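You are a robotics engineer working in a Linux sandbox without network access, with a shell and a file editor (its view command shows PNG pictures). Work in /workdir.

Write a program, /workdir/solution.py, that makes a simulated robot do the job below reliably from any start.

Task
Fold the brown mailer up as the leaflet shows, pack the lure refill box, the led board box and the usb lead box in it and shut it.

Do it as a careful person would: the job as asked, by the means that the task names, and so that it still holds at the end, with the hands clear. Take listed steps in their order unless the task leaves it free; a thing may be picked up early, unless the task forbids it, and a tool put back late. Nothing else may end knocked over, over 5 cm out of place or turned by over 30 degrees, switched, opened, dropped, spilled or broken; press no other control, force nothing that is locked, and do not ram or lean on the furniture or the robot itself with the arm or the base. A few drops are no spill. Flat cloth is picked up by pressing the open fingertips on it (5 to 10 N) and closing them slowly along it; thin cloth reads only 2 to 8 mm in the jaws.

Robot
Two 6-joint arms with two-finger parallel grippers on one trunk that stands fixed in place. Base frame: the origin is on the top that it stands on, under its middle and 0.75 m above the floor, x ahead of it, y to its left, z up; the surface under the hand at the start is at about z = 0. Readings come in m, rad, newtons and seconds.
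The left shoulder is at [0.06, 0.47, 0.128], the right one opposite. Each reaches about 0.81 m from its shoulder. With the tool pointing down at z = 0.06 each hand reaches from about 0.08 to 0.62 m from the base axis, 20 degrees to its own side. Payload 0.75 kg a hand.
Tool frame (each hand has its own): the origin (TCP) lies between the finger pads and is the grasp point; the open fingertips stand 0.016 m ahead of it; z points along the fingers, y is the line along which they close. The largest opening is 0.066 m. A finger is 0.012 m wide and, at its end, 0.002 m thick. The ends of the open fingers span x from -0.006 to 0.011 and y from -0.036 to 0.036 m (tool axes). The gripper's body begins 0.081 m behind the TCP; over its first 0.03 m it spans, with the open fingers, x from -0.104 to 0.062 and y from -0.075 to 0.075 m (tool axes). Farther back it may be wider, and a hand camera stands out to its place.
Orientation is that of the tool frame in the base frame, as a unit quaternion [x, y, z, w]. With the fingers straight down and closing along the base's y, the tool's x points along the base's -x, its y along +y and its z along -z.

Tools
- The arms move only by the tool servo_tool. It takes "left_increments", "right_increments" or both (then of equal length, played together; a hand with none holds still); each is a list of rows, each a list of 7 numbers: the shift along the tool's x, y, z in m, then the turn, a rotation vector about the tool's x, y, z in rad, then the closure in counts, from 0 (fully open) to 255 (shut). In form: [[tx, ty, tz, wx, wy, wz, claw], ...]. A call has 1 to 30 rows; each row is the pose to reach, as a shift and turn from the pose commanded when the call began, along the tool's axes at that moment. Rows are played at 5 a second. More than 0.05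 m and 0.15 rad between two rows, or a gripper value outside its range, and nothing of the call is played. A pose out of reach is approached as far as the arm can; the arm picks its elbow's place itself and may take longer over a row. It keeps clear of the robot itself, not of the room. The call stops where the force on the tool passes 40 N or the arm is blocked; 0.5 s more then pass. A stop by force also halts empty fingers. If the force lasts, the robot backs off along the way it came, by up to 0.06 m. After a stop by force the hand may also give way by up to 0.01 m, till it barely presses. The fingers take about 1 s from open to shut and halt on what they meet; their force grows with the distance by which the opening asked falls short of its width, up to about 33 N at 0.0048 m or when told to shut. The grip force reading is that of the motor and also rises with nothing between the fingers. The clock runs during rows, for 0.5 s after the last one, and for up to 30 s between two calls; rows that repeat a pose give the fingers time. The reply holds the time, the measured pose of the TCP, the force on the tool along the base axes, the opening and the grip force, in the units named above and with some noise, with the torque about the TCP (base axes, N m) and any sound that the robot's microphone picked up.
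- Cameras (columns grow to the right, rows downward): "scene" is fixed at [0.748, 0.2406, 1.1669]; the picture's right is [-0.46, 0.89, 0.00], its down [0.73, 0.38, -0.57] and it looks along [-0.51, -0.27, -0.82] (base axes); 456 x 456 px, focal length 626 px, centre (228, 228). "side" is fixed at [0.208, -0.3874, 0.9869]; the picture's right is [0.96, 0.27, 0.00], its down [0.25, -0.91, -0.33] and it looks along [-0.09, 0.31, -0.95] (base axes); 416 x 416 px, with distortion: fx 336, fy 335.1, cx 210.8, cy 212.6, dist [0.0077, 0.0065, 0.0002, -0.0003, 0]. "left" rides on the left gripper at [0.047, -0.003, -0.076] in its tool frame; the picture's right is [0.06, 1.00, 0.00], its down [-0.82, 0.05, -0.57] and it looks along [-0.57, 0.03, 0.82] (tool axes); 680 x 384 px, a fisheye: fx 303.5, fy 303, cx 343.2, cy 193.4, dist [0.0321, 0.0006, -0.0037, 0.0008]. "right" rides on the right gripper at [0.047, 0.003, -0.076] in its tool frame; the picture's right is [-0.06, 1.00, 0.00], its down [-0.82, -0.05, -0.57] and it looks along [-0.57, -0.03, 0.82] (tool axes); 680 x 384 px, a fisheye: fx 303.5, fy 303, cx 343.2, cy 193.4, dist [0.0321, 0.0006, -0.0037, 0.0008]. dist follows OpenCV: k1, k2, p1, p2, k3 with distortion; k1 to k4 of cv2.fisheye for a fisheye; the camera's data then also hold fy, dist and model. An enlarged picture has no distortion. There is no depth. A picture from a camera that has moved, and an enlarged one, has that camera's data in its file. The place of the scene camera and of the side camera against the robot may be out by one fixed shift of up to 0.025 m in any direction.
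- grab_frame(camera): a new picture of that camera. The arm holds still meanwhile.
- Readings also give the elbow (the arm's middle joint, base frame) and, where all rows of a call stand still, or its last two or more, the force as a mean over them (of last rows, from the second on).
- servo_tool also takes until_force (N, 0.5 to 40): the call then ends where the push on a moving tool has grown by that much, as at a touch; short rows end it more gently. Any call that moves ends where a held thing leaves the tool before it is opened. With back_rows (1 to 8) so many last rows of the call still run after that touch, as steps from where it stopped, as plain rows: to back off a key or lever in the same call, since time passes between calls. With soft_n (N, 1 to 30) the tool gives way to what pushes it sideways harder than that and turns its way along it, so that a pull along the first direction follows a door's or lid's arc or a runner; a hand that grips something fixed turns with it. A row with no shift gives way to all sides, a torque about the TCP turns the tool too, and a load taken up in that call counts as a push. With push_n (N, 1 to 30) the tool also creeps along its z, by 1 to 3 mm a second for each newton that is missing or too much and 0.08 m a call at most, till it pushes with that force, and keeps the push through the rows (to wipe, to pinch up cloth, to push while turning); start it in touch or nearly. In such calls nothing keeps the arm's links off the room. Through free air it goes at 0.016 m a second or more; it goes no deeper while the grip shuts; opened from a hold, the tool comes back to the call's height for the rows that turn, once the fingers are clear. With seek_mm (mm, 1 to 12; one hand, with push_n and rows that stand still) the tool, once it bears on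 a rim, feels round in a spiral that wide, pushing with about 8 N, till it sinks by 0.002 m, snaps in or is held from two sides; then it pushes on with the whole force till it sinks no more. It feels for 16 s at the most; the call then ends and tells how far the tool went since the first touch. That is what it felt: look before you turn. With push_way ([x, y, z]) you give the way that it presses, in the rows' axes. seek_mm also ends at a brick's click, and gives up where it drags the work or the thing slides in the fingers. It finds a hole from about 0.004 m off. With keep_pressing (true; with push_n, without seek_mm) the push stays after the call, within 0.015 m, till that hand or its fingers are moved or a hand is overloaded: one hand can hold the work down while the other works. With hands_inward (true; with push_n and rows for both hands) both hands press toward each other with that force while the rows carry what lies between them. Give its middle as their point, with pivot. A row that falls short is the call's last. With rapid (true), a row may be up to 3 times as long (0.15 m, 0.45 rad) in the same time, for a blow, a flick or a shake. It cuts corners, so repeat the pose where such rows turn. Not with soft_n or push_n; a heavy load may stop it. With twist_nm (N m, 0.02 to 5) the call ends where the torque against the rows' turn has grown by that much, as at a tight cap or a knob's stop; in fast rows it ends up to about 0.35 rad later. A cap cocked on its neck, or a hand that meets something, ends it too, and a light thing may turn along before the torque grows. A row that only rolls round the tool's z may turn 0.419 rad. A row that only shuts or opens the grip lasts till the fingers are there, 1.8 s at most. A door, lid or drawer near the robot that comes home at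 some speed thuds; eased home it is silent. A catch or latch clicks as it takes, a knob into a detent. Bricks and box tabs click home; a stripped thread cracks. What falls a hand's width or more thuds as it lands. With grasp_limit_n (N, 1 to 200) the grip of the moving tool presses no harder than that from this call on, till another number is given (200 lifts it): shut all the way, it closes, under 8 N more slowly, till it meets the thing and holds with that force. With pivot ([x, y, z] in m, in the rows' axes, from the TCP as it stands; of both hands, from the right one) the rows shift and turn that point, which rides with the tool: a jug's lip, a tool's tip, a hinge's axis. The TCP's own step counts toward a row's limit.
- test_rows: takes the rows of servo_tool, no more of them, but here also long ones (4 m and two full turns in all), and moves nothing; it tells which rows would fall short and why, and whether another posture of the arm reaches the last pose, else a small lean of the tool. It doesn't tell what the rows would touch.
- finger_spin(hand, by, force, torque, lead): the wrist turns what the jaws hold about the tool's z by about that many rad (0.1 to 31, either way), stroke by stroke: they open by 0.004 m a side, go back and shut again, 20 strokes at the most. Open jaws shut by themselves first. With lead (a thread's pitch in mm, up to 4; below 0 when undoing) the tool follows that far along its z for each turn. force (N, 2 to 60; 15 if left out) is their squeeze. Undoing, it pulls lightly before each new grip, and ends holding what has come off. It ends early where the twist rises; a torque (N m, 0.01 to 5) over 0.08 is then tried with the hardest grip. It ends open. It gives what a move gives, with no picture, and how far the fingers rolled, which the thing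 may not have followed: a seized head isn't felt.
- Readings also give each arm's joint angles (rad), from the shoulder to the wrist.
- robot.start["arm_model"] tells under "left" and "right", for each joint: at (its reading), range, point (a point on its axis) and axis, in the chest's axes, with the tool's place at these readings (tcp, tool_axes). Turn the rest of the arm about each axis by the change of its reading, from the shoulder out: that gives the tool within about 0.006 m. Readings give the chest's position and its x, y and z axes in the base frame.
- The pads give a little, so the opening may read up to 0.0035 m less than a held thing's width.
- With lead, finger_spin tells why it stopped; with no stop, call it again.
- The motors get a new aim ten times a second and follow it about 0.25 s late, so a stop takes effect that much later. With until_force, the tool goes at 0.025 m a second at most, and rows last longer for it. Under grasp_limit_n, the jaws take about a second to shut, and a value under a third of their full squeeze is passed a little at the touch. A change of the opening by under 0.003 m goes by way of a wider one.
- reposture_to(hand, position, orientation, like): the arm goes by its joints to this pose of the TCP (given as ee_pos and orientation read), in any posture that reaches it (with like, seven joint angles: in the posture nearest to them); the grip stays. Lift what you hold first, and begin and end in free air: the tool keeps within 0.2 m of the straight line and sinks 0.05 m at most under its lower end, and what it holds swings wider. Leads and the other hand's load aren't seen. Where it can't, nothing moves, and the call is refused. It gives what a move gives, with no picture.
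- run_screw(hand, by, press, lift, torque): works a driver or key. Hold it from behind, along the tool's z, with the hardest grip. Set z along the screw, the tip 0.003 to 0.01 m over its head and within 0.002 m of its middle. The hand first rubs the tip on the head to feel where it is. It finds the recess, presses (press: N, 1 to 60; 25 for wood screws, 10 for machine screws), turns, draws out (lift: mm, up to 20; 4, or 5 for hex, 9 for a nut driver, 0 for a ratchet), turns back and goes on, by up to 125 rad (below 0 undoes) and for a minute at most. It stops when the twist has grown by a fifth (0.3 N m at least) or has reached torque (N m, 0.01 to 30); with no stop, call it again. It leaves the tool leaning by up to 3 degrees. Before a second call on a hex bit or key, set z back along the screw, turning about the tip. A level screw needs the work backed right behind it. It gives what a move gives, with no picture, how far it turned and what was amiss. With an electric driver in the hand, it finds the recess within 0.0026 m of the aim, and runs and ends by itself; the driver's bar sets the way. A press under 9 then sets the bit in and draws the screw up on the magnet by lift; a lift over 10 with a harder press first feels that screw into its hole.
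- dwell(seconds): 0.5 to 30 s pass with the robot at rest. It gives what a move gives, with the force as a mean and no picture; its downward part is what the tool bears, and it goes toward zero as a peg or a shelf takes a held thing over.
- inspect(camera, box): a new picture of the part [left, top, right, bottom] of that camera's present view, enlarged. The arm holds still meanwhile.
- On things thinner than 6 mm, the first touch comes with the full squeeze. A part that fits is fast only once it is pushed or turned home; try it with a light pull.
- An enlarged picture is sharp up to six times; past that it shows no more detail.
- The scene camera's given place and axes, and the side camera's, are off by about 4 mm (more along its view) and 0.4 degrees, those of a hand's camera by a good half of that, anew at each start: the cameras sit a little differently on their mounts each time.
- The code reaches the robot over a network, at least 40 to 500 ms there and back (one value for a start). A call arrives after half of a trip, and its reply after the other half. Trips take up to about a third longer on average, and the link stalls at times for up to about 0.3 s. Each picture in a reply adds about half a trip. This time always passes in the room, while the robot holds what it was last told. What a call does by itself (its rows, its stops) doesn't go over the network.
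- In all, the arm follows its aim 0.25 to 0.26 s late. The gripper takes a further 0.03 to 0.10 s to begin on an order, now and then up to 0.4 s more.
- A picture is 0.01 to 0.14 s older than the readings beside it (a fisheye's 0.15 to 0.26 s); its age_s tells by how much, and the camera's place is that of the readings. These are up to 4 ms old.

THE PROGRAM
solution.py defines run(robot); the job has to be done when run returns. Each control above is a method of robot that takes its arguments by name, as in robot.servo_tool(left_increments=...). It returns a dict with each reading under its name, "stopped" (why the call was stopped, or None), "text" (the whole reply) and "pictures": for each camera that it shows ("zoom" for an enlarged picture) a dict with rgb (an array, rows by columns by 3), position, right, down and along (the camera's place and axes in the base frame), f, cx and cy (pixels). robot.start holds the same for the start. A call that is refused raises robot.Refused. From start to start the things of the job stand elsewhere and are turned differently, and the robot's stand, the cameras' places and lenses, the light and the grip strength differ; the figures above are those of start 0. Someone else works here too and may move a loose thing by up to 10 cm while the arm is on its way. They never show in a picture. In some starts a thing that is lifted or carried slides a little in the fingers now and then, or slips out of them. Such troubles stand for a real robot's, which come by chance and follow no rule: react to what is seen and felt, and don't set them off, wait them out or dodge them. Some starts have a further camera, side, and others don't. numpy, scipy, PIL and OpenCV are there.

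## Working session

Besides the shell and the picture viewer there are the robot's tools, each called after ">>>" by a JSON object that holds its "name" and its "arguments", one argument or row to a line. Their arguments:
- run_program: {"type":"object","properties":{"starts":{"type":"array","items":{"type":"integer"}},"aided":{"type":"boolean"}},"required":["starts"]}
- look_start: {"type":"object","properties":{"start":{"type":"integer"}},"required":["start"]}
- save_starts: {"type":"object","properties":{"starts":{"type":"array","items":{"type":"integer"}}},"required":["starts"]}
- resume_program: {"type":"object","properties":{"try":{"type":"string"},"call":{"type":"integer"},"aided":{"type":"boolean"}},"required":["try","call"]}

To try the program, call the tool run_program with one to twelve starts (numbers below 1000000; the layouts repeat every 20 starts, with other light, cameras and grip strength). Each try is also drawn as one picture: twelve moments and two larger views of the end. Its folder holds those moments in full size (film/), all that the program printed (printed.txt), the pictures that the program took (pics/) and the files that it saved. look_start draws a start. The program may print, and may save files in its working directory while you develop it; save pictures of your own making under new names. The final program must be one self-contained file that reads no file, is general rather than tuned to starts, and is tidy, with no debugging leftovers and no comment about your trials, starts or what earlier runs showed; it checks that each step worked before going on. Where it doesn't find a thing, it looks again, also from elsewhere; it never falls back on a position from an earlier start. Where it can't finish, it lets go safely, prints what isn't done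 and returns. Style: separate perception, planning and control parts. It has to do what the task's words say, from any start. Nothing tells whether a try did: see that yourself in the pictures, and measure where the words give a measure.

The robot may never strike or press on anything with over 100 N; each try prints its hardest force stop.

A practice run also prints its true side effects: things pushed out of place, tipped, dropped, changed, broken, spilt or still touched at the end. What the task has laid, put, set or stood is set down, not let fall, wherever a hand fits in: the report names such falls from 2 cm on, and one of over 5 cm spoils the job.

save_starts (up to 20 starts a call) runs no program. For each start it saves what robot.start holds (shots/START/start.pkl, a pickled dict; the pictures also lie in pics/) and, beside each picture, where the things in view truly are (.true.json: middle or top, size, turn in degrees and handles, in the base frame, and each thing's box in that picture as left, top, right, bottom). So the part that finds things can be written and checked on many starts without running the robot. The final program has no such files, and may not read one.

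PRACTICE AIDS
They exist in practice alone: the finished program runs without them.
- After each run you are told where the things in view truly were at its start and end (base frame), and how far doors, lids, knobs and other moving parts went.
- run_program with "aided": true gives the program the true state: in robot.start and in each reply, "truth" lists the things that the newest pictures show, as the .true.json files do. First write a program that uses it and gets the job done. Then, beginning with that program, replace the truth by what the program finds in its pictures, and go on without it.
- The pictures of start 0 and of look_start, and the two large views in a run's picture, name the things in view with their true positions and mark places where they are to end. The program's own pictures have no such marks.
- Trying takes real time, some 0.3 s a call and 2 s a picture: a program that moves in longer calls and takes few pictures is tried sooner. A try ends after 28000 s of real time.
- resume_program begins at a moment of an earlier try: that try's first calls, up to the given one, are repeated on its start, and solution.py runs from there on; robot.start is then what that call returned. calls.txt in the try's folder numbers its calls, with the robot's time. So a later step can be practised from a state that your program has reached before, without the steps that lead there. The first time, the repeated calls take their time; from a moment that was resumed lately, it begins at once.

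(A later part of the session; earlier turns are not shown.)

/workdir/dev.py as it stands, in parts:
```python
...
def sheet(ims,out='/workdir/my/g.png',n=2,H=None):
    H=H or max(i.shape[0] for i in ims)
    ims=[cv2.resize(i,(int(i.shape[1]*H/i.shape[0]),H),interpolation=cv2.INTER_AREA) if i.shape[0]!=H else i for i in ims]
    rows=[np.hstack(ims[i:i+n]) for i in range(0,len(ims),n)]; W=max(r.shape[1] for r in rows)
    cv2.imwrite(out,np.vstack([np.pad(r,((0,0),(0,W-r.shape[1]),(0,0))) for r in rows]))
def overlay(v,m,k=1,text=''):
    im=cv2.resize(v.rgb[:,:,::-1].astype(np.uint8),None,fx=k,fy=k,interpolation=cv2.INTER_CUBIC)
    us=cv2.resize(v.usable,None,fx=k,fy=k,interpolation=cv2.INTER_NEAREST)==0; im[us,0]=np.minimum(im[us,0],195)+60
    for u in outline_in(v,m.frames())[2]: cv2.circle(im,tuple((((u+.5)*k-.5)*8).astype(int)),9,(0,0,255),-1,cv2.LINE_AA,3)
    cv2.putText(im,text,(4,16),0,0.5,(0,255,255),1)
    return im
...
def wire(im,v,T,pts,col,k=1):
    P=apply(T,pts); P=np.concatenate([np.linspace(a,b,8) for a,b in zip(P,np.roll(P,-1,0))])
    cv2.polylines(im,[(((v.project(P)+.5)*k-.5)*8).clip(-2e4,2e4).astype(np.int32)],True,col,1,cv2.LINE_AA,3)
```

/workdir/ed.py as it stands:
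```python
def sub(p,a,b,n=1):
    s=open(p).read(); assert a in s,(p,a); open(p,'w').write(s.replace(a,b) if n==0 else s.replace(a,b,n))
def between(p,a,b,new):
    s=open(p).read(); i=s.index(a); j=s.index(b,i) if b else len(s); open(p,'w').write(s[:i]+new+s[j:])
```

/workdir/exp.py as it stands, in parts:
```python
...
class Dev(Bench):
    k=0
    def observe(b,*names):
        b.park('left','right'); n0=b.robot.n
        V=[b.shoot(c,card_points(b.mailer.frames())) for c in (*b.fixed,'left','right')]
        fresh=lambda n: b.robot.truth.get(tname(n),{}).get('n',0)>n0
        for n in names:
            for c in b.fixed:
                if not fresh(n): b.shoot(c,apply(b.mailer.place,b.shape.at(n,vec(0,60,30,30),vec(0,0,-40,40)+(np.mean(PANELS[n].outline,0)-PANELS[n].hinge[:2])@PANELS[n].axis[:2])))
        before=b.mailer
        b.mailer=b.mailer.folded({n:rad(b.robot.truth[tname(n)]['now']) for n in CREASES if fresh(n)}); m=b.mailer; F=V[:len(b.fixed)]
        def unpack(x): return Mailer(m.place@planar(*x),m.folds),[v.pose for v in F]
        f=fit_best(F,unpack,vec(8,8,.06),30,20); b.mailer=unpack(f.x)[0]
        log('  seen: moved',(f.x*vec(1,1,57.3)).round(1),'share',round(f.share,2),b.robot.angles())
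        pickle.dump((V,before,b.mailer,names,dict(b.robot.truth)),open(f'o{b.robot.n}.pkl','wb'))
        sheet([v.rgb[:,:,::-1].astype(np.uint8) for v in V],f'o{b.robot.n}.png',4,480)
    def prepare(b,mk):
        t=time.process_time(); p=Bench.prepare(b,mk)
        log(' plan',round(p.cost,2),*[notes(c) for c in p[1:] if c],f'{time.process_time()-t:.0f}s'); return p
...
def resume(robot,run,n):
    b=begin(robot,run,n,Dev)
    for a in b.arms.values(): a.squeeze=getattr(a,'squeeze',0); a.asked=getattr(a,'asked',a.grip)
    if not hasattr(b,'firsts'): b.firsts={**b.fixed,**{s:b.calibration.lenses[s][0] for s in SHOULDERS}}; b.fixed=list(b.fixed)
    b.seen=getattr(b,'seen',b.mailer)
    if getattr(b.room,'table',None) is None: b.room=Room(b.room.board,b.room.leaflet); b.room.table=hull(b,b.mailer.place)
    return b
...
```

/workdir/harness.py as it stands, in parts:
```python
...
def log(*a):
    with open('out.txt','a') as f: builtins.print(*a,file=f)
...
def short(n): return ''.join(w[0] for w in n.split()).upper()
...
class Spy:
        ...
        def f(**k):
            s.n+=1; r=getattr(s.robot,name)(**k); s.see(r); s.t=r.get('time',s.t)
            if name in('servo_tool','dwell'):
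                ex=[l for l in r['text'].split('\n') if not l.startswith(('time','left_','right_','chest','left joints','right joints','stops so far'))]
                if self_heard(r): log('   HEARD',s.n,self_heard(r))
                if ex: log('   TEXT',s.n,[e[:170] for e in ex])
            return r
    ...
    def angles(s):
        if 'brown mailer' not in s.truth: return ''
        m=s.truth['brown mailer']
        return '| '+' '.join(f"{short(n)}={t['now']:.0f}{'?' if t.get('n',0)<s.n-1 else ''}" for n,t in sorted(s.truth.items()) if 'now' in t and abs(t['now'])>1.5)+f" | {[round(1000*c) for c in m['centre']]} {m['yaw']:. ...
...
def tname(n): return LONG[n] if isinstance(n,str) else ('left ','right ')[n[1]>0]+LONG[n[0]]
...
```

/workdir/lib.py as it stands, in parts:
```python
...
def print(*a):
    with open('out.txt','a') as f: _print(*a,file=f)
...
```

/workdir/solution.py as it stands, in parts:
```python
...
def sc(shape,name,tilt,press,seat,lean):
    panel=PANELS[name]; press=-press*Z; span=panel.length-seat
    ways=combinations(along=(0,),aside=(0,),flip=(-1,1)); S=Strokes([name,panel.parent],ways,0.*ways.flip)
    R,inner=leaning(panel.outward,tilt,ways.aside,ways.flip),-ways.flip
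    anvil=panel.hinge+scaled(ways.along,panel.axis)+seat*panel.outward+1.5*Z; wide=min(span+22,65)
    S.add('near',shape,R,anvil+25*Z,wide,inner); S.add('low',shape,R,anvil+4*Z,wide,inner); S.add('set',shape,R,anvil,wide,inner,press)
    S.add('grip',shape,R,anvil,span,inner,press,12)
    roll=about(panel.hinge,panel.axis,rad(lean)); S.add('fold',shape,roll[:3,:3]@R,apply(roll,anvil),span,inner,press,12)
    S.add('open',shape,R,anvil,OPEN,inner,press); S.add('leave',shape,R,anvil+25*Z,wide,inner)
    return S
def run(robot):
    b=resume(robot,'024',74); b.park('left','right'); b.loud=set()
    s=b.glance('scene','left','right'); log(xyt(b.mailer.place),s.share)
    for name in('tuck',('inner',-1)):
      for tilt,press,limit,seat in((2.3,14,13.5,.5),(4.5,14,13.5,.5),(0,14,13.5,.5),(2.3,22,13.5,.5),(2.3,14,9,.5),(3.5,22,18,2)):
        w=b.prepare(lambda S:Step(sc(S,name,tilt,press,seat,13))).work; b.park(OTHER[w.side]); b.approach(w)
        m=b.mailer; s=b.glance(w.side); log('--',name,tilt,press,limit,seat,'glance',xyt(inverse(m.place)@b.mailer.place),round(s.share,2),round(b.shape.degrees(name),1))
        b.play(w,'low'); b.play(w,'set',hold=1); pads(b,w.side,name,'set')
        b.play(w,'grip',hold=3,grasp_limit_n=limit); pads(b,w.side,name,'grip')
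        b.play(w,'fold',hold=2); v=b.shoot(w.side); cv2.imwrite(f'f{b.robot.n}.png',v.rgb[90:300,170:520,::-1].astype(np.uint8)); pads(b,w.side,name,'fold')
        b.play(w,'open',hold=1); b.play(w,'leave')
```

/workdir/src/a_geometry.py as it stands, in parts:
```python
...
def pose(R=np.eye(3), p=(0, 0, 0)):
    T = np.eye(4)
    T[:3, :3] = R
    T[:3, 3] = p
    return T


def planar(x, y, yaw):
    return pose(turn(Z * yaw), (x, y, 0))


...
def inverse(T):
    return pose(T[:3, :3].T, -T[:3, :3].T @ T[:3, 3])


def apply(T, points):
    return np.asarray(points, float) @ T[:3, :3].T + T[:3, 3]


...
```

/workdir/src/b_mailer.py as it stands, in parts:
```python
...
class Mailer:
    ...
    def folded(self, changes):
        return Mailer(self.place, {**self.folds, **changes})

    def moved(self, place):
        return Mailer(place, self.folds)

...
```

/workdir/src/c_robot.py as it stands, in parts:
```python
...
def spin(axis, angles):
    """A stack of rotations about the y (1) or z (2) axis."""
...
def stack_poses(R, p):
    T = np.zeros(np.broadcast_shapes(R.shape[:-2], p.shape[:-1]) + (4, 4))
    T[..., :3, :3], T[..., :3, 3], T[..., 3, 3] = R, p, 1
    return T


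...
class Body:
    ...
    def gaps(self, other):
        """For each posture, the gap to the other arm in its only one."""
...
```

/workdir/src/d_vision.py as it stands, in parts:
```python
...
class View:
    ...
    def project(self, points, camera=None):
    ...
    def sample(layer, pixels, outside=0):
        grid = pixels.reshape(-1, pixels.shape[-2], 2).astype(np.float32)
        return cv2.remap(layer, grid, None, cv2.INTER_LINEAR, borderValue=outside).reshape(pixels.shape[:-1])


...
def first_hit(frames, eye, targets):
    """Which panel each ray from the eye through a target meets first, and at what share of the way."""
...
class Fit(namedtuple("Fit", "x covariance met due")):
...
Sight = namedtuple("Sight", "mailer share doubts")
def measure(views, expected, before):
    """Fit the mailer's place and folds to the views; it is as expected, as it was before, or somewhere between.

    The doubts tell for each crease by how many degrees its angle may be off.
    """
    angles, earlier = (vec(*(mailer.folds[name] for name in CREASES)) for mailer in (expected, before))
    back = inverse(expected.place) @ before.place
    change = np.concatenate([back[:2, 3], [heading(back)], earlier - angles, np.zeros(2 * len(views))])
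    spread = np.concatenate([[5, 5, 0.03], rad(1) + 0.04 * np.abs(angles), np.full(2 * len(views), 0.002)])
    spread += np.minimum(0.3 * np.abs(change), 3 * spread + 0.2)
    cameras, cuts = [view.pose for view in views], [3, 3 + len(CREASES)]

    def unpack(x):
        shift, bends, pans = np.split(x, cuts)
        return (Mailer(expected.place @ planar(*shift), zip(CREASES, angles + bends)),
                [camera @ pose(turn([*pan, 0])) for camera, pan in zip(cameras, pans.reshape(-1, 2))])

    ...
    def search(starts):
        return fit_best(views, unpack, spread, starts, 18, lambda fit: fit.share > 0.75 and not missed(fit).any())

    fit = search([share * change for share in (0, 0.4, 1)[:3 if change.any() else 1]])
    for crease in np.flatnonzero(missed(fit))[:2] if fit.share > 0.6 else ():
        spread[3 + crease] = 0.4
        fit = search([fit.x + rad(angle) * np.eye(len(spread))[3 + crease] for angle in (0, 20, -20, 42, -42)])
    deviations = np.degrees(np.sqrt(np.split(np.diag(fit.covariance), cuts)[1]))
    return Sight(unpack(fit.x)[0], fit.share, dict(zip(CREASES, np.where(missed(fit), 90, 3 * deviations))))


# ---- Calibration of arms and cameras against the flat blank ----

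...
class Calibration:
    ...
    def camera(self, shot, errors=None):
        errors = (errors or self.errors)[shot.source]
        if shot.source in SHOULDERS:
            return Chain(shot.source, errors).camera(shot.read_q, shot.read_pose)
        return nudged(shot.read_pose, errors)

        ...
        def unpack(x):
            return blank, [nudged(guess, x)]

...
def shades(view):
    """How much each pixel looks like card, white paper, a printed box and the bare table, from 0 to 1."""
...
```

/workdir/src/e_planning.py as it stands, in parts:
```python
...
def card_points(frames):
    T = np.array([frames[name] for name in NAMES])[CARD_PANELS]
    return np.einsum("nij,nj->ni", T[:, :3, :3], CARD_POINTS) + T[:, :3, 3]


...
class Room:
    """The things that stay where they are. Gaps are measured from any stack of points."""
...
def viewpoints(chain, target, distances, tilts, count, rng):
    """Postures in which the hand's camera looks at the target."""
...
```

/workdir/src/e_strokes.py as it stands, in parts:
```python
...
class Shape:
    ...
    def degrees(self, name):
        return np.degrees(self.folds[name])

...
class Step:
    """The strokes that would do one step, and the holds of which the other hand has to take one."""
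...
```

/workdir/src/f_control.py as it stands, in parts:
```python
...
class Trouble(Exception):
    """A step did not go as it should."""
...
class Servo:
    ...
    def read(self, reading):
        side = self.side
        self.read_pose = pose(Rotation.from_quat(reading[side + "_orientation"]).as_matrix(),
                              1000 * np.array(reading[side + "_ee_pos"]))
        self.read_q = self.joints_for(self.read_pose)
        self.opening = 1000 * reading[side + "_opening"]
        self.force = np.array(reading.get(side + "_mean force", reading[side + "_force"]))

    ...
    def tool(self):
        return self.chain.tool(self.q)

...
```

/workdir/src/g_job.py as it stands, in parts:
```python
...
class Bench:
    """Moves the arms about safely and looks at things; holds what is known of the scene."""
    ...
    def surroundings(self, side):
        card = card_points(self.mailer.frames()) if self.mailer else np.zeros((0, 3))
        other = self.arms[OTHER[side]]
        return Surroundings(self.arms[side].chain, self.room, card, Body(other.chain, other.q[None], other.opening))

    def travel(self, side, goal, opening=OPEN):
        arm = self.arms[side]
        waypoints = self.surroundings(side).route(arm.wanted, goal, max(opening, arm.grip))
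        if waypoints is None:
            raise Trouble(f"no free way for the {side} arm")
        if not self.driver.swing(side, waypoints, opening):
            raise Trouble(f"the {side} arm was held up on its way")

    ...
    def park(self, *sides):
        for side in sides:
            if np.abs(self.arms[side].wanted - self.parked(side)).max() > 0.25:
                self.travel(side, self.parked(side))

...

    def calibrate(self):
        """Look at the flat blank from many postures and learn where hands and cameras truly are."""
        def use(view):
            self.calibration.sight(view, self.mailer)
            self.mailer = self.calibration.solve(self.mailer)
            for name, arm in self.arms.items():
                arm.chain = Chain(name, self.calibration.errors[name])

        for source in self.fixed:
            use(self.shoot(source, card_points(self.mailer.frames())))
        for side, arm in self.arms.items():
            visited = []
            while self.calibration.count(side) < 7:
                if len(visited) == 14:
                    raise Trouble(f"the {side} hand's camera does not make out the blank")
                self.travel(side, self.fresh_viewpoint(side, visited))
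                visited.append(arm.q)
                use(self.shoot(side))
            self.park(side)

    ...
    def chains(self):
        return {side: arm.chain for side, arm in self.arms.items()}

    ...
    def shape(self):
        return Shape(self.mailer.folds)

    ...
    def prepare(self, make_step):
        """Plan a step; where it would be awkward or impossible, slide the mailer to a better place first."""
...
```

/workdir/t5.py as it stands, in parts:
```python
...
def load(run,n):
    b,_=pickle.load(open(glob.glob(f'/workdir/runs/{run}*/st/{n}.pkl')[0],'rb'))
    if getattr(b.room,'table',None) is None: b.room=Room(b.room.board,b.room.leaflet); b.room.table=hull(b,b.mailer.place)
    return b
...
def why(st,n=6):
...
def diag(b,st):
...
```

```bash
cd /workdir; python3 - <<'E'
from ed import *
p='src/g_job.py'
sub(p,'''    def calibrate(self):''','''    def observe(self, *names):
        """Measure the mailer with the arms out of the way, and from elsewhere till the named creases are certain."""
        self.park(*SHOULDERS)
        views = [self.shoot(source, card_points(self.mailer.frames())) for source in ("scene", *SHOULDERS)]
        for attempt in range(5):
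            sight = measure(views, self.mailer, self.seen)
            if sight.share < 0.7:
                found = relocate(views, self.mailer)
                sight = max(sight, measure(views, found, self.seen.moved(found.place)), key=lambda sight: sight.share)
            doubtful = [name for name in names if sight.doubts[name] > 9]
            if sight.share >= 0.7:
                self.mailer = sight.mailer
                if not doubtful or attempt == 3:
                    self.seen = self.mailer
                    return sight
            views.append(self.peer((doubtful or ["floor"])[0], [view.pose[:3, 3] for view in views]))
        raise Trouble("the mailer cannot be made out")

    def peer(self, name, eyes):
        """A hand camera's view of a panel, from a free place that shows it and is far from the eyes used so far."""
        frames = self.mailer.frames()
        points = card_points(frames)[CARD_PANELS == NAMES.index(name)]
        options = []
        for side, chain in self.chains.items():
            q = viewpoints(chain, points.mean(0), (260, 380), (0, 60), 300, self.rng)[:25]
            for posture in q[self.surroundings(side).gaps(q, OPEN) > 50]:
                eye = apply(chain.tool(posture), CAMERA_AT)
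                shown = np.mean(first_hit(frames, eye, points)[1] > 0.98)
                options.append((shown * min(cdist([eye], eyes).min(), 250), side, posture))
        if not options:
            raise Trouble("no hand can get a look at the mailer")
        _, side, posture = max(options, key=lambda option: option[0])
        self.travel(side, posture)
        view = self.shoot(side, card_points(frames))
        self.park(side)
        return view

    def calibrate(self):''')
p='src/d_vision.py'
sub(p,'''# ---- Calibration of arms''','''def relocate(views, mailer):
    """Search the neighbourhood for the place where the mailer, folded as it is, covers most card and no more."""
    inside = apply(inverse(mailer.place), card_points(mailer.frames()))[::12]
    x, y, yaw = (grid.ravel() for grid in np.meshgrid(*[np.arange(-120, 121, 12.0)] * 2, rad(np.arange(-36, 37, 6))))
    places = mailer.place @ stack_poses(spin(2, yaw), np.column_stack([x, y, 0 * x]))
    points = inside @ np.swapaxes(places[:, :3, :3], 1, 2) + places[:, None, :3, 3]
    score = sum(view.sample((shades(view)["card"] - 0.5) * view.usable, view.project(points)).sum(1) for view in views)
    return mailer.moved(places[score.argmax()])


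# ---- Calibration of arms''')
between('exp.py','    def observe(b,*names):','    def prepare(b,mk)','''    def report(b,s,tag,before,V=None):
        tr=b.robot.truth; n=b.robot.n
        bad=[f"{short(tname(c))}={np.degrees(s.mailer.folds[c]):.0f}/{tr[tname(c)]['now']:.0f}" for c in CREASES if tr.get(tname(c),{}).get('n',0)>n-4 and abs(np.degrees(s.mailer.folds[c])-tr[tname(c)]['now'])>4]
        log(f'  [{n}] {tag} sh{s.share:.2f} mv',xyt(inverse(before.place)@s.mailer.place),*(['BAD',*bad] if bad else []),*[f'{short(tname(c))}~{d:.0f}' for c,d in s.doubts.items() if d>12],b.robot.angles() if tag=='seen' else '')
    def shoot(b,*a):
        v=Bench.shoot(b,*a); b.V=getattr(b,'V',[])+[v]; return v
    def dump(b,before,seen):
        V,b.V=b.V,[]; pickle.dump((V,before,seen,b.mailer,dict(b.robot.truth)),open(f'o{b.robot.n}.pkl','wb'))
        sheet([overlay(v,b.mailer) for v in V],f'o{b.robot.n}.png',4,480)
    def observe(b,*names):
        m,s0=b.mailer,b.seen; b.V=[]
        try: s=Bench.observe(b,*names)
        finally: b.dump(m,s0)
        b.report(s,'seen',m); return s
    def glance(b,*src):
        m,s0=b.mailer,b.seen; b.V=[]; s=Bench.glance(b,*src); b.dump(m,s0); b.report(s,'glance',m); return s
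''')
sub('solution.py',"along=(0,),aside=(0,)","along=(-30,0,30),aside=(0,)")
sub('solution.py',"    s=b.glance('scene','left','right'); log(xyt(b.mailer.place),s.share)","    b.observe(); dev.COMFORTABLE=3")
sub('solution.py',"m=b.mailer; s=b.glance(w.side); log('--',name,tilt,press,limit,seat,'glance',xyt(inverse(m.place)@b.mailer.place),round(s.share,2),round(b.shape.degrees(name),1))","log('--',name,tilt,press,limit,seat); b.glance(w.side)")
E
cat > t8.py <<'E'
from t5 import *
V,e,aft,names,tr=pickle.load(open(f'runs/027_start8/o484.pkl','rb')); V=[v for v in V if v.source!='side']
ref=measure(V,e,e).mailer
for d in((80,30,.2),(-60,70,-.3),(0,-100,0)):
    t=time.time(); f=relocate(V,ref.moved(ref.place@planar(*d))); print(xyt(f.place),xyt(ref.place),time.time()-t,measure(V,f,f).share)
E
timeout 500 python3 t8.py
```

```text
[195.4  48.  120.9] [188.6  57.6 121.4] 2.385366916656494 0.8984660336011687
[186.   63.1 122.2] [188.6  57.6 121.4] 1.0716650485992432 0.8998538011695907
[192.   59.7 121.4] [188.6  57.6 121.4] 0.9251546859741211 0.8991228070175439
```

>>> {"name": "resume_program", "arguments": {
  "try": "024_start8",
  "call": 74,
  "aided": true
}}

```text
start 8: the program crashed; ended at 377 s after 24 calls; force stops 0; side effects: none; picture: runs/029_start8/film.png
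truly, at the start (base frame, m): brown mailer middle [0.206, -0.016, 0.002], turned -109.0 degrees; lure refill box middle [0.133, -0.321, 0.02], turned -94.0 degrees; brown mailer inside top [0.21, -0.018, 0.003], turned -109.0 degrees; led board box middle [0.221, -0.322, 0.02], turned -91.0 degrees; usb lead box middle [0.309, -0.322, 0.021], turned -87.0 degrees; spares board middle [0.221, -0.322, 0.006], turned -91.0 degrees; brown mailer right lid wing middle [0.338, -0.172, 0.002], turned to 0.0 degrees (shut 90.0, open 0.0); brown mailer right back ear middle [0.251, -0.153, 0.002], turned to 0.0 degrees (shut 90.0, open 0.0); brown mailer right inner wall middle [0.143, -0.2, 0.002], turned to 0.0 degrees (shut 90.0, open 0.0); brown mailer left inner wall middle [0.269, 0.167, 0.002], turned to 0.0 degrees (shut 90.0, open 0.0); brown mailer right wall top middle [0.154, -0.168, 0.002], turned to 0.0 degrees (shut 90.0, open 0.0); brown mailer right outer wall middle [0.166, -0.135, 0.002], turned to -0.0 degrees (shut 90.0, open 0.0); brown mailer left wall top middle [0.258, 0.135, 0.002], turned to 0.0 degrees (shut 90.0, open 0.0); brown mailer lid middle [0.371, -0.073, 0.002], turned to -0.0 degrees (shut 90.0, open 0.0); brown mailer tuck flap middle [0.449, -0.099, 0.002], turned to -0.0 degrees (shut 90.0, open 0.0); brown mailer back wall middle [0.29, -0.045, 0.002], turned to -0.0 degrees (shut 90.0, open 0.0)
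truly, at the end (base frame, m): brown mailer middle [0.184, 0.01, 0.002], turned -119.0 degrees; lure refill box middle [0.133, -0.321, 0.02], turned -94.0 degrees; brown mailer inside top [0.188, 0.008, 0.003], turned -119.0 degrees; led board box middle [0.221, -0.322, 0.02], turned -91.0 degrees; usb lead box middle [0.309, -0.322, 0.021], turned -87.0 degrees; brown mailer tuck flap middle [0.408, -0.117, 0.002], turned to 0.2 degrees (shut 90.0, open 0.0); brown mailer lid middle [0.336, -0.076, 0.002], turned to -0.0 degrees (shut 90.0, open 0.0); brown mailer left lid wing middle [0.388, 0.015, 0.002], turned to 0.1 degrees (shut 90.0, open 0.0); brown mailer right lid wing middle [0.285, -0.168, 0.002], turned to 0.2 degrees (shut 90.0, open 0.0); brown mailer back wall middle [0.261, -0.033, 0.002], turned to -0.0 degrees (shut 90.0, open 0.0); brown mailer left back ear middle [0.316, 0.067, 0.002], turned to 0.1 degrees (shut 90.0, open 0.0); mailer leaflet middle [0.642, -0.034, 0.133], turned -94.0 degrees; brown mailer right back ear middle [0.203, -0.133, 0.002], turned to 0.1 degrees (shut 90.0, open 0.0); brown mailer left outer wall middle [0.246, 0.119, 0.002], turned to 0.1 degrees (shut 90.0, open 0.0); brown mailer left wall top middle [0.263, 0.149, 0.002], turned to -0.0 degrees (shut 90.0, open 0.0); brown mailer left inner wall middle [0.28, 0.179, 0.002], turned to -0.0 degrees (shut 90.0, open 0.0)
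truly, parts that move: brown mailer right lid wing turns from 90 (shut) to 0 (open) degrees: 0 at the start, 0 to 0.2 on the way, 0.2 at the end; brown mailer right back ear turns from 90 (shut) to 0 (open) degrees: 0 at the start, 0 to 0.1 on the way, 0.1 at the end; brown mailer right inner wall turns from 90 (shut) to 0 (open) degrees: 0 at the start, 0 to 0 on the way, -0 at the end; brown mailer left inner wall turns from 90 (shut) to 0 (open) degrees: 0 at the start, 0 to 0 on the way, -0 at the end; brown mailer right wall top turns from 90 (shut) to 0 (open) degrees: 0 at the start, 0 to 0 on the way, -0 at the end; brown mailer right outer wall turns from 90 (shut) to 0 (open) degrees: -0 at the start, -0 to 0.1 on the way, 0 at the end; brown mailer left wall top turns from 90 (shut) to 0 (open) degrees: 0 at the start, 0 to 0 on the way, -0 at the end; brown mailer lid turns from 90 (shut) to 0 (open) degrees: -0 at the start, -0.1 to 0.3 on the way, -0 at the end
Traceback (most recent call last):
  File "solution.py", line 18, in run
    w=b.prepare(lambda S:Step(sc(S,name,tilt,press,seat,13))).work; b.park(OTHER[w.side]); b.approach(w)
      ~~~~~~~~~^^^^^^^^^^^^^^^^^^^^^^^^^^^^^^^^^^^^^^^^^^^^^^
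  File "/workdir/exp.py", line 27, in prepare
    t=time.process_time(); p=Bench.prepare(b,mk)
                             ~~~~~~~~~~~~~^^^^^^
  File "/workdir/src/g_job.py", line 180, in prepare
    raise Trouble("the arms cannot get at the mailer for the next step")
dev.Trouble: the arms cannot get at the mailer for the next step
```

```bash
cd /workdir; W=150 ./o 4 300 'f[0-9]*' | cut -d'|' -f1,2
```

```text
/workdir/runs/029_start8
  [79] seen sh0.95 mv [ 0.7 -1.5  0.2] | FW=76? 
 slide R:alo=40,asi=0,fli=1 [ 203.1  -17.1 -109.2] -> [ 183.1    2.9 -119.2] 2
  [88] seen sh0.96 mv [ 0.5 -1.6  0.1] | FW=75 
 plan 0.0 R:alo=-30,asi=0,fli=-1 9s
-- tuck 2.3 14 13.5 0.5
  [91] glance sh1.00 mv [-1.3  2.9  0.3] 
  [93] set A,B [(-2.8, 1.6), (63.0, -1.1)] want [(0.5, 3.0), (65.4, 0.4)] op 65.9 F out,up -1 22 | FW=75? 
  [94] grip A,B [(1.0, 2.2), (54.9, 0.3)] want [(0.5, 3.0), (56.3, 0.8)] op 53.9 F out,up 3 11 | FW=75? 
  [96] fold A,B [(0.6, 2.7), (53.3, 12.6)] want [(0.1, 3.1), (55.0, 13.4)] op 53.6 F out,up 3 10 | FW=75? TF=13 
    w=b.prepare(lambda S:Step(sc(S,name,tilt,press,seat,13))).work; b.park(OTHER[w.side]); b.approach(w)
      ~~~~~~~~~^^^^^^^^^^^^^^^^^^^^^^^^^^^^^^^^^^^^^^^^^^^^^^
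  File "/workdir/exp.py", line 27, in prepare
    t=time.process_time(); p=Bench.prepare(b,mk)
                             ~~~~~~~~~~~~~^^^^^^
  File "/workdir/src/g_job.py", line 180, in prepare
    raise Trouble("the arms cannot get at the mailer for the next step")
dev.Trouble: the arms cannot get at the mailer for the next step
```

```bash
cd /workdir; cat > t6.py <<'E'
from t5 import *
exec(open('solution.py').read().split('def run')[0])
b=load('024',74); V,m0,s0,m,tr=pickle.load(open('runs/029_start8/o91.pkl','rb')); b.mailer=m
print({short(tname(c)):round(np.degrees(a),1) for c,a in m.folds.items()}); print(tr.get('mailer leaflet'))
st=Step(sc(b.shape,'tuck',4.5,14,.5,13)); diag(b,st); why(st.strokes)
im=overlay(V[0],m); V2,*_=pickle.load(open('runs/029_start8/o88.pkl','rb'))
v=b.fixed['scene']; v.pose=b.calibration.camera(v); i2=v.rgb[:,:,::-1].astype(np.uint8).copy()
for T,c in((b.room.leaflet,(0,0,255)),(planar(642,-34,rad(-94)),(0,255,0))): wire(i2,v,T,[(-210,-96,0),(210,-96,0),(210,96,265),(-210,96,265)],c)
sheet([im,i2],H=500)
E
timeout 500 python3 t6.py
```

```text
{'FW': np.float64(74.5), 'BW': np.float64(0.2), 'L': np.float64(-0.8), 'TF': np.float64(-0.5), 'LFE': np.float64(-0.4), 'LBE': np.float64(0.6), 'LLW': np.float64(0.0), 'LOW': np.float64(1.1), 'LWT': np.float64(-0.4), 'LIW': np.float64(-0.4), 'RFE': np.float64(0.5), 'RBE': np.float64(0.9), 'RLW': np.float64(-0.1), 'ROW': np.float64(1.8), 'RWT': np.float64(-1.2), 'RIW': np.float64(-1.3)}
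{'name': 'mailer leaflet', 'centre': [0.642, -0.034, 0.133], 'size': [0.42, 0.193, 0.265], 'yaw': -94.0, 'tilt': 0, 'foot_top_z': [0.0, 0.265], 'n': 91}
  room [27.89]
   left work 0 0 [] 
   right work 0 0 [] 
  why [('2set table', 6), ('3grip table', 6), ('5open table', 6)]
```

View /workdir/my/g.png

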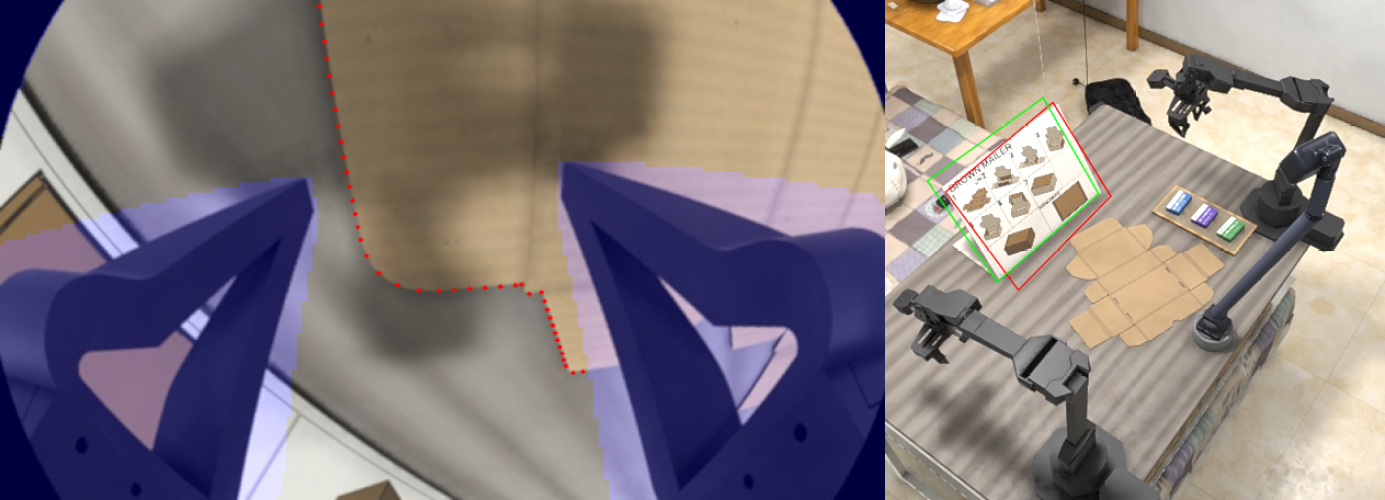

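```bash
cd /workdir; python3 - <<'E'
from ed import *
p='src/d_vision.py'
sub(p,"rad(1) + 0.04 * np.abs(angles)","0.003 + 0.02 * np.minimum(10 * np.abs(angles), 1 + np.abs(angles))")
sub(p,"    return Sight(unpack(fit.x)[0], fit.share,","    mailer = unpack(fit.x)[0]\n    mailer = mailer.folded({name: 0.0 for name, angle in mailer.folds.items() if abs(angle) < rad(2.5)})\n    return Sight(mailer, fit.share,")
sub('solution.py',"    return S\n","    S.above_table=np.ones(len(ways),bool); return S\n")
sub('solution.py',"((2.3,14,13.5,.5),(4.5,14,13.5,.5),(0,14,13.5,.5),(2.3,22,13.5,.5),(2.3,14,9,.5),(3.5,22,18,2))","((2.3,14,13.5,-2.5),(4,14,13.5,.5),(.6,14,13.5,.5),(2.3,22,13.5,.5),(2.3,22,13.5,4),(2.3,14,9,.5),(2.3,22,20,2))")
sub('exp.py',"    b.seen=getattr","    b.room=Room(b.room.board,planar(637,-40,rad(-94)),getattr(b.room,'table',None))\n    b.seen=getattr")
E
```

```text
(no output)
```

>>> {"name": "resume_program", "arguments": {
  "try": "024_start8",
  "call": 74,
  "aided": true
}}

```text
start 8: the program ran to its end; ended at 571 s after 141 calls; force stops 0; side effects: none; picture: runs/030_start8/film.png
truly, at the start (base frame, m): brown mailer middle [0.206, -0.016, 0.002], turned -109.0 degrees; lure refill box middle [0.133, -0.321, 0.02], turned -94.0 degrees; brown mailer inside top [0.21, -0.018, 0.003], turned -109.0 degrees; led board box middle [0.221, -0.322, 0.02], turned -91.0 degrees; usb lead box middle [0.309, -0.322, 0.021], turned -87.0 degrees; spares board middle [0.221, -0.322, 0.006], turned -91.0 degrees; brown mailer right lid wing middle [0.338, -0.172, 0.002], turned to 0.0 degrees (shut 90.0, open 0.0); brown mailer right back ear middle [0.251, -0.153, 0.002], turned to 0.0 degrees (shut 90.0, open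 0.0); brown mailer right inner wall middle [0.143, -0.2, 0.002], turned to 0.0 degrees (shut 90.0, open 0.0); brown mailer left inner wall middle [0.269, 0.167, 0.002], turned to 0.0 degrees (shut 90.0, open 0.0); brown mailer right wall top middle [0.154, -0.168, 0.002], turned to 0.0 degrees (shut 90.0, open 0.0); brown mailer right outer wall middle [0.166, -0.135, 0.002], turned to -0.0 degrees (shut 90.0, open 0.0); brown mailer left wall top middle [0.258, 0.135, 0.002], turned to 0.0 degrees (shut 90.0, open 0.0); brown mailer lid middle [0.371, -0.073, 0.002], turned to -0.0 degrees (shut 90.0, open 0.0); brown mailer tuck flap middle [0.449, -0.099, 0.002], turned to -0.0 degrees (shut 90.0, open 0.0); brown mailer back wall middle [0.29, -0.045, 0.002], turned to -0.0 degrees (shut 90.0, open 0.0)
truly, at the end (base frame, m): brown mailer middle [0.174, -0.002, 0.002], turned -113.0 degrees; lure refill box middle [0.133, -0.321, 0.02], turned -94.0 degrees; brown mailer inside top [0.178, -0.004, 0.003], turned -113.0 degrees; led board box middle [0.221, -0.322, 0.02], turned -91.0 degrees; usb lead box middle [0.309, -0.322, 0.021], turned -87.0 degrees; brown mailer left inner wall middle [0.252, 0.176, 0.002], turned to 0.1 degrees (shut 90.0, open 0.0); brown mailer left wall top middle [0.238, 0.145, 0.002], turned to -0.1 degrees (shut 90.0, open 0.0); brown mailer left outer wall middle [0.224, 0.113, 0.002], turned to 0.0 degrees (shut 90.0, open 0.0); brown mailer left front ear middle [0.161, 0.129, 0.031], turned to 0.0 degrees (shut 90.0, open 0.0); brown mailer left back ear middle [0.299, 0.069, 0.002], turned to 0.1 degrees (shut 90.0, open 0.0); brown mailer front wall middle [0.115, 0.024, 0.032], turned to 75.0 degrees (shut 90.0, open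 0.0); brown mailer left lid wing middle [0.376, 0.025, 0.002], turned to 0.2 degrees (shut 90.0, open 0.0); brown mailer back wall middle [0.255, -0.037, 0.002], turned to -0.0 degrees (shut 90.0, open 0.0); brown mailer lid middle [0.334, -0.072, 0.002], turned to -0.0 degrees (shut 90.0, open 0.0); brown mailer right front ear middle [0.069, -0.082, 0.031], turned to 0.0 degrees (shut 90.0, open 0.0); brown mailer right outer wall middle [0.124, -0.117, 0.002], turned to 0.0 degrees (shut 90.0, open 0.0)
truly, parts that move: brown mailer right lid wing turns from 90 (shut) to 0 (open) degrees: 0 at the start, 0 to 0.4 on the way, 0.4 at the end; brown mailer right back ear turns from 90 (shut) to 0 (open) degrees: 0 at the start, 0 to 0.1 on the way, 0.1 at the end; brown mailer right inner wall turns from 90 (shut) to 0 (open) degrees: 0 at the start, 0 to 0 on the way, 0 at the end; brown mailer left inner wall turns from 90 (shut) to 0 (open) degrees: 0 at the start, 0 to 12.8 on the way, 0.1 at the end; brown mailer right wall top turns from 90 (shut) to 0 (open) degrees: 0 at the start, 0 to 0 on the way, 0 at the end; brown mailer right outer wall turns from 90 (shut) to 0 (open) degrees: -0 at the start, -0 to 0.1 on the way, 0 at the end; brown mailer left wall top turns from 90 (shut) to 0 (open) degrees: 0 at the start, -0.7 to 0.4 on the way, -0.1 at the end; brown mailer lid turns from 90 (shut) to 0 (open) degrees: -0 at the start, -0.1 to 0.1 on the way, -0 at the end
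```

```bash
cd /workdir; W=150 ./o 5 230 'f[0-9]*' | sed 's/FW=7.?//; s/want.*op/op/'
```

```text
/workdir/runs/030_start8
  [79] seen sh0.96 mv [ 0.9 -1.6  0.2] |  | [208, -12, 2] -109 t0
 plan 0.0 R:alo=30,asi=0,fli=-1 3s
-- tuck 2.3 14 13.5 -2.5
  [82] glance sh0.92 mv [-0.4  2.3 -0.1] 
  [84] set A,B [(-5.5, 1.5), (60.5, -0.9)] op 66.0 F out,up 3 20 |  | [208, -12, 2] -109 t0
  [85] grip A,B [(-5.8, 2.0), (55.9, -0.4)] op 61.8 F out,up -1 16 |  | [208, -12, 2] -109 t0
  [87] fold A,B [(-2.7, 2.6), (43.5, 10.8)] op 46.9 F out,up 3 11 |  | [206, -11, 2] -110 t0
 plan 0.0 R:alo=30,asi=0,fli=-1 0s
-- tuck 4 14 13.5 0.5
  [92] glance sh0.98 mv [ 0.3 -4.  -0.8] 
  [94] set A,B [(-0.7, 2.7), (64.7, -0.9)] op 65.5 F out,up 3 21 |  | [204, -11, 2] -110 t0
  [95] grip A,B [(5.4, 2.4), (55.3, -0.2)] op 50.0 F out,up 7 10 |  | [204, -11, 2] -110 t0
  [97] fold A,B [(5.8, 3.9), (53.2, 11.2)] op 47.9 F out,up 6 11 |  TF=12 | [203, -9, 2] -111 t0
 plan 0.0 R:alo=30,asi=0,fli=-1 0s
-- tuck 0.6 14 13.5 0.5
  [102] glance sh0.94 mv [-2.8 -5.1 -1.4] 
  [104] set A,B [(-1.4, 1.5), (64.4, 0.9)] op 65.8 F out,up 2 25 |  | [200, -7, 2] -111 t0
  [105] grip A,B [(4.6, 2.3), (54.1, 2.2)] op 49.5 F out,up 4 10 |  | [199, -7, 2] -111 t0
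  [107] fold A,B [(6.0, 2.4), (48.5, 11.7)] op 43.5 F out,up 5 9 |  | [198, -6, 2] -111 t0
 plan 0.0 R:alo=30,asi=0,fli=-1 0s
-- tuck 2.3 22 13.5 0.5
  [112] glance sh0.96 mv [ 1.  -7.8 -0.5] 
  [114] set A,B [(-2.5, 1.3), (63.4, -1.2)] op 66.0 F out,up 5 31 |  | [193, -5, 2] -112 t0
  [115] grip A,B [(-1.8, 1.9), (55.6, 0.3)] op 57.4 F out,up 5 15 |  | [192, -6, 2] -112 t0
  [117] fold A,B [(-1.5, 2.1), (53.1, 12.1)] op 55.5 F out,up 5 13 |  TF=13 | [191, -5, 2] -112 t0
 plan 0.0 R:alo=0,asi=0,fli=-1 0s
-- tuck 2.3 22 13.5 4
  [122] glance sh1.00 mv [-0.1 -1.1 -0.9] 
  [124] set A,B [(2.4, 1.5), (68.3, -1.1)] op 65.9 F out,up 4 31 |  | [191, -5, 2] -113 t0
  [125] grip A,B [(2.1, 2.1), (55.2, 0.4)] op 53.2 F out,up 3 14 |  | [190, -6, 2] -113 t0
  [127] fold A,B [(2.5, 2.3), (42.1, 9.3)] op 40.2 F out,up 1 12 |  | [190, -6, 2] -113 t0
 plan 0.0 R:alo=0,asi=0,fli=-1 0s
-- tuck 2.3 14 9 0.5
  [131] glance sh1.00 mv [ 1.4 -1.  -0.5] 
  [133] set A,B [(-1.8, 1.3), (63.7, -1.3)] op 65.6 F out,up 2 23 |  | [189, -6, 2] -113 t0
  [134] grip A,B [(-1.3, 2.1), (55.7, 0.0)] op 57.1 F out,up 4 10 |  | [189, -6, 2] -113 t0
  [136] fold A,B [(-1.9, 2.4), (53.8, 12.7)] op 56.6 F out,up 4 9 |  TF=13 | [189, -6, 2] -114 t0
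 plan 0.0 R:alo=0,asi=0,fli=-1 0s
-- tuck 2.3 22 20 2
  [140] glance sh1.00 mv [ 1.2 -0.7 -0.7] 
  [142] set A,B [(0.3, 1.3), (65.4, -1.3)] op 65.1 F out,up 2 32 |  | [188, -6, 2] -114 t0
  [143] grip A,B [(7.6, 2.3), (53.2, 1.1)] op 45.6 F out,up 3 13 |  | [186, -6, 2] -114 t0
  [145] fold A,B [(7.9, 2.2), (49.1, 9.8)] op 41.9 F out,up 5 14 |  | [186, -6, 2] -115 t0
 plan 0.0 L:alo=-30,asi=0,fli=1 0s
-- ('inner', -1) 2.3 14 13.5 -2.5
  [151] glance sh0.63 mv [ 3.3 -5.4 -0.6] FW~90 
  [153] set A,B [(-0.2, 1.2), (65.0, -1.3)] op 65.2 F out,up 1 24 | FW=75 | [184, -5, 2] -115 t0
  [154] grip A,B [(1.5, 1.3), (62.5, -1.0)] op 61.1 F out,up 3 13 | FW=75 | [184, -4, 2] -115 t0
  [156] fold A,B [(1.3, 2.2), (61.1, 13.3)] op 60.8 F out,up 6 17 | FW=75 LIW=13 | [184, -5, 2] -115 t0
 plan 0.0 L:alo=-30,asi=0,fli=1 0s
-- ('inner', -1) 4 14 13.5 0.5
  [161] glance sh0.62 mv [ 3.7 -5.7 -0.4] FW~90 
  [163] set A,B [(1.8, 3.1), (67.7, -1.2)] op 66.0 F out,up 1 25 | FW=75 | [184, -5, 2] -114 t0
  [164] grip A,B [(13.6, 1.8), (63.9, -0.9)] op 50.4 F out,up 11 21 | FW=75 | [184, -3, 2] -115 t0
  [166] fold A,B [(10.0, 4.2), (59.7, 12.1)] op 50.3 F out,up 8 16 | FW=75 LIW=12 | [184, -6, 2] -114 t0
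 plan 0.0 L:alo=-30,asi=0,fli=1 0s
-- ('inner', -1) 0.6 14 13.5 0.5
  [171] glance sh0.66 mv [10.3 -5.6 -0.4] FW~90 
  [173] set A,B [(1.0, 1.5), (66.4, 0.9)] op 65.4 F out,up 3 23 | FW=75 | [181, -11, 2] -114 t0
  [174] grip A,B [(2.8, 1.8), (55.5, 1.3)] op 52.7 F out,up 1 12 | FW=75 | [181, -10, 2] -114 t0
  [176] fold A,B [(5.1, 1.9), (51.4, 12.0)] op 47.4 F out,up 4 13 | FW=75 | [181, -10, 2] -114 t0
 plan 0.0 L:alo=-30,asi=0,fli=1 0s
-- ('inner', -1) 2.3 22 13.5 0.5
  [181] glance sh0.65 mv [12.1 -7.4 -0.3] FW~90 
  [183] set A,B [(2.5, 1.5), (67.8, -1.1)] op 65.4 F out,up 0 35 | FW=75 | [179, -12, 2] -114 t0
  [184] grip A,B [(3.8, 1.5), (54.4, -0.6)] op 50.6 F out,up 2 20 | FW=75 | [180, -11, 2] -114 t0
  [186] fold A,B [(4.0, 1.9), (50.3, 9.6)] op 47.0 F out,up 2 18 | FW=75 | [180, -11, 2] -114 t0
 plan 0.0 L:alo=-30,asi=0,fli=1 0s
-- ('inner', -1) 2.3 22 13.5 4
  [190] glance sh0.64 mv [10.2 -9.2 -0.2] FW~90 LOW~90 
  [192] set A,B [(5.2, 1.5), (70.7, -1.0)] op 65.5 F out,up 3 31 | FW=75 | [178, -10, 2] -114 t0
  [193] grip A,B [(5.9, 1.4), (55.1, -0.7)] op 49.2 F out,up 0 17 | FW=75 | [178, -9, 2] -114 t0
  [195] fold A,B [(6.8, 1.8), (51.0, 9.3)] op 44.8 F out,up 1 16 | FW=75 | [178, -9, 2] -114 t0
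 plan 0.0 L:alo=-30,asi=0,fli=1 0s
-- ('inner', -1) 2.3 14 9 0.5
  [199] glance sh0.60 mv [  8.5 -11.8   0.1] FW~90 
  [201] set A,B [(1.9, 1.6), (67.0, -0.9)] op 65.2 F out,up 1 24 | FW=75 | [176, -7, 2] -114 t0
  [202] grip A,B [(3.0, 1.6), (57.2, -0.5)] op 54.3 F out,up 1 12 | FW=75 | [176, -6, 2] -114 t0
  [204] fold A,B [(4.0, 1.8), (51.8, 10.6)] op 48.6 F out,up 3 13 | FW=75 | [176, -5, 2] -114 t0
 plan 0.0 L:alo=-30,asi=0,fli=1 0s
-- ('inner', -1) 2.3 22 20 2
  [208] glance sh0.63 mv [  7.5 -14.2   0.1] FW~90 
  [210] set A,B [(2.3, 1.7), (68.0, -1.1)] op 65.7 F out,up -4 34 | FW=75 | [174, -5, 2] -114 t0
  [211] grip A,B [(7.0, 1.5), (61.3, -0.4)] op 54.3 F out,up 2 18 | FW=75 | [176, -2, 2] -114 t0
  [213] fold A,B [(6.8, 3.4), (59.7, 12.9)] op 53.8 F out,up 10 23 | FW=75 LIW=13 | [176, -2, 2] -114 t0
```

```bash
cd /workdir; python3 -c "
from t5 import *
ims=[]
for n in (151,208):
    V,m0,s0,m,tr=pickle.load(open(f'runs/030_start8/o{n}.pkl','rb')); S=measure(V,m0,s0); print(S.share,{short(tname(c)):round(np.degrees(a)) for c,a in S.mailer.folds.items() if a}); ims.append(overlay(V[0],S.mailer))
fs=sorted(glob.glob('runs/030_start8/f[0-9]*.png'),key=os.path.getmtime)
ims+=[np.hstack([cv2.imread(f) for f in fs[i:i+2]]) for i in (0,4)]
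sheet(ims,n=2,H=300)"
```

```text
0.6266666666666667 {'FW': 75}
0.6271186440677966 {'FW': 78}
```

View /workdir/my/g.png

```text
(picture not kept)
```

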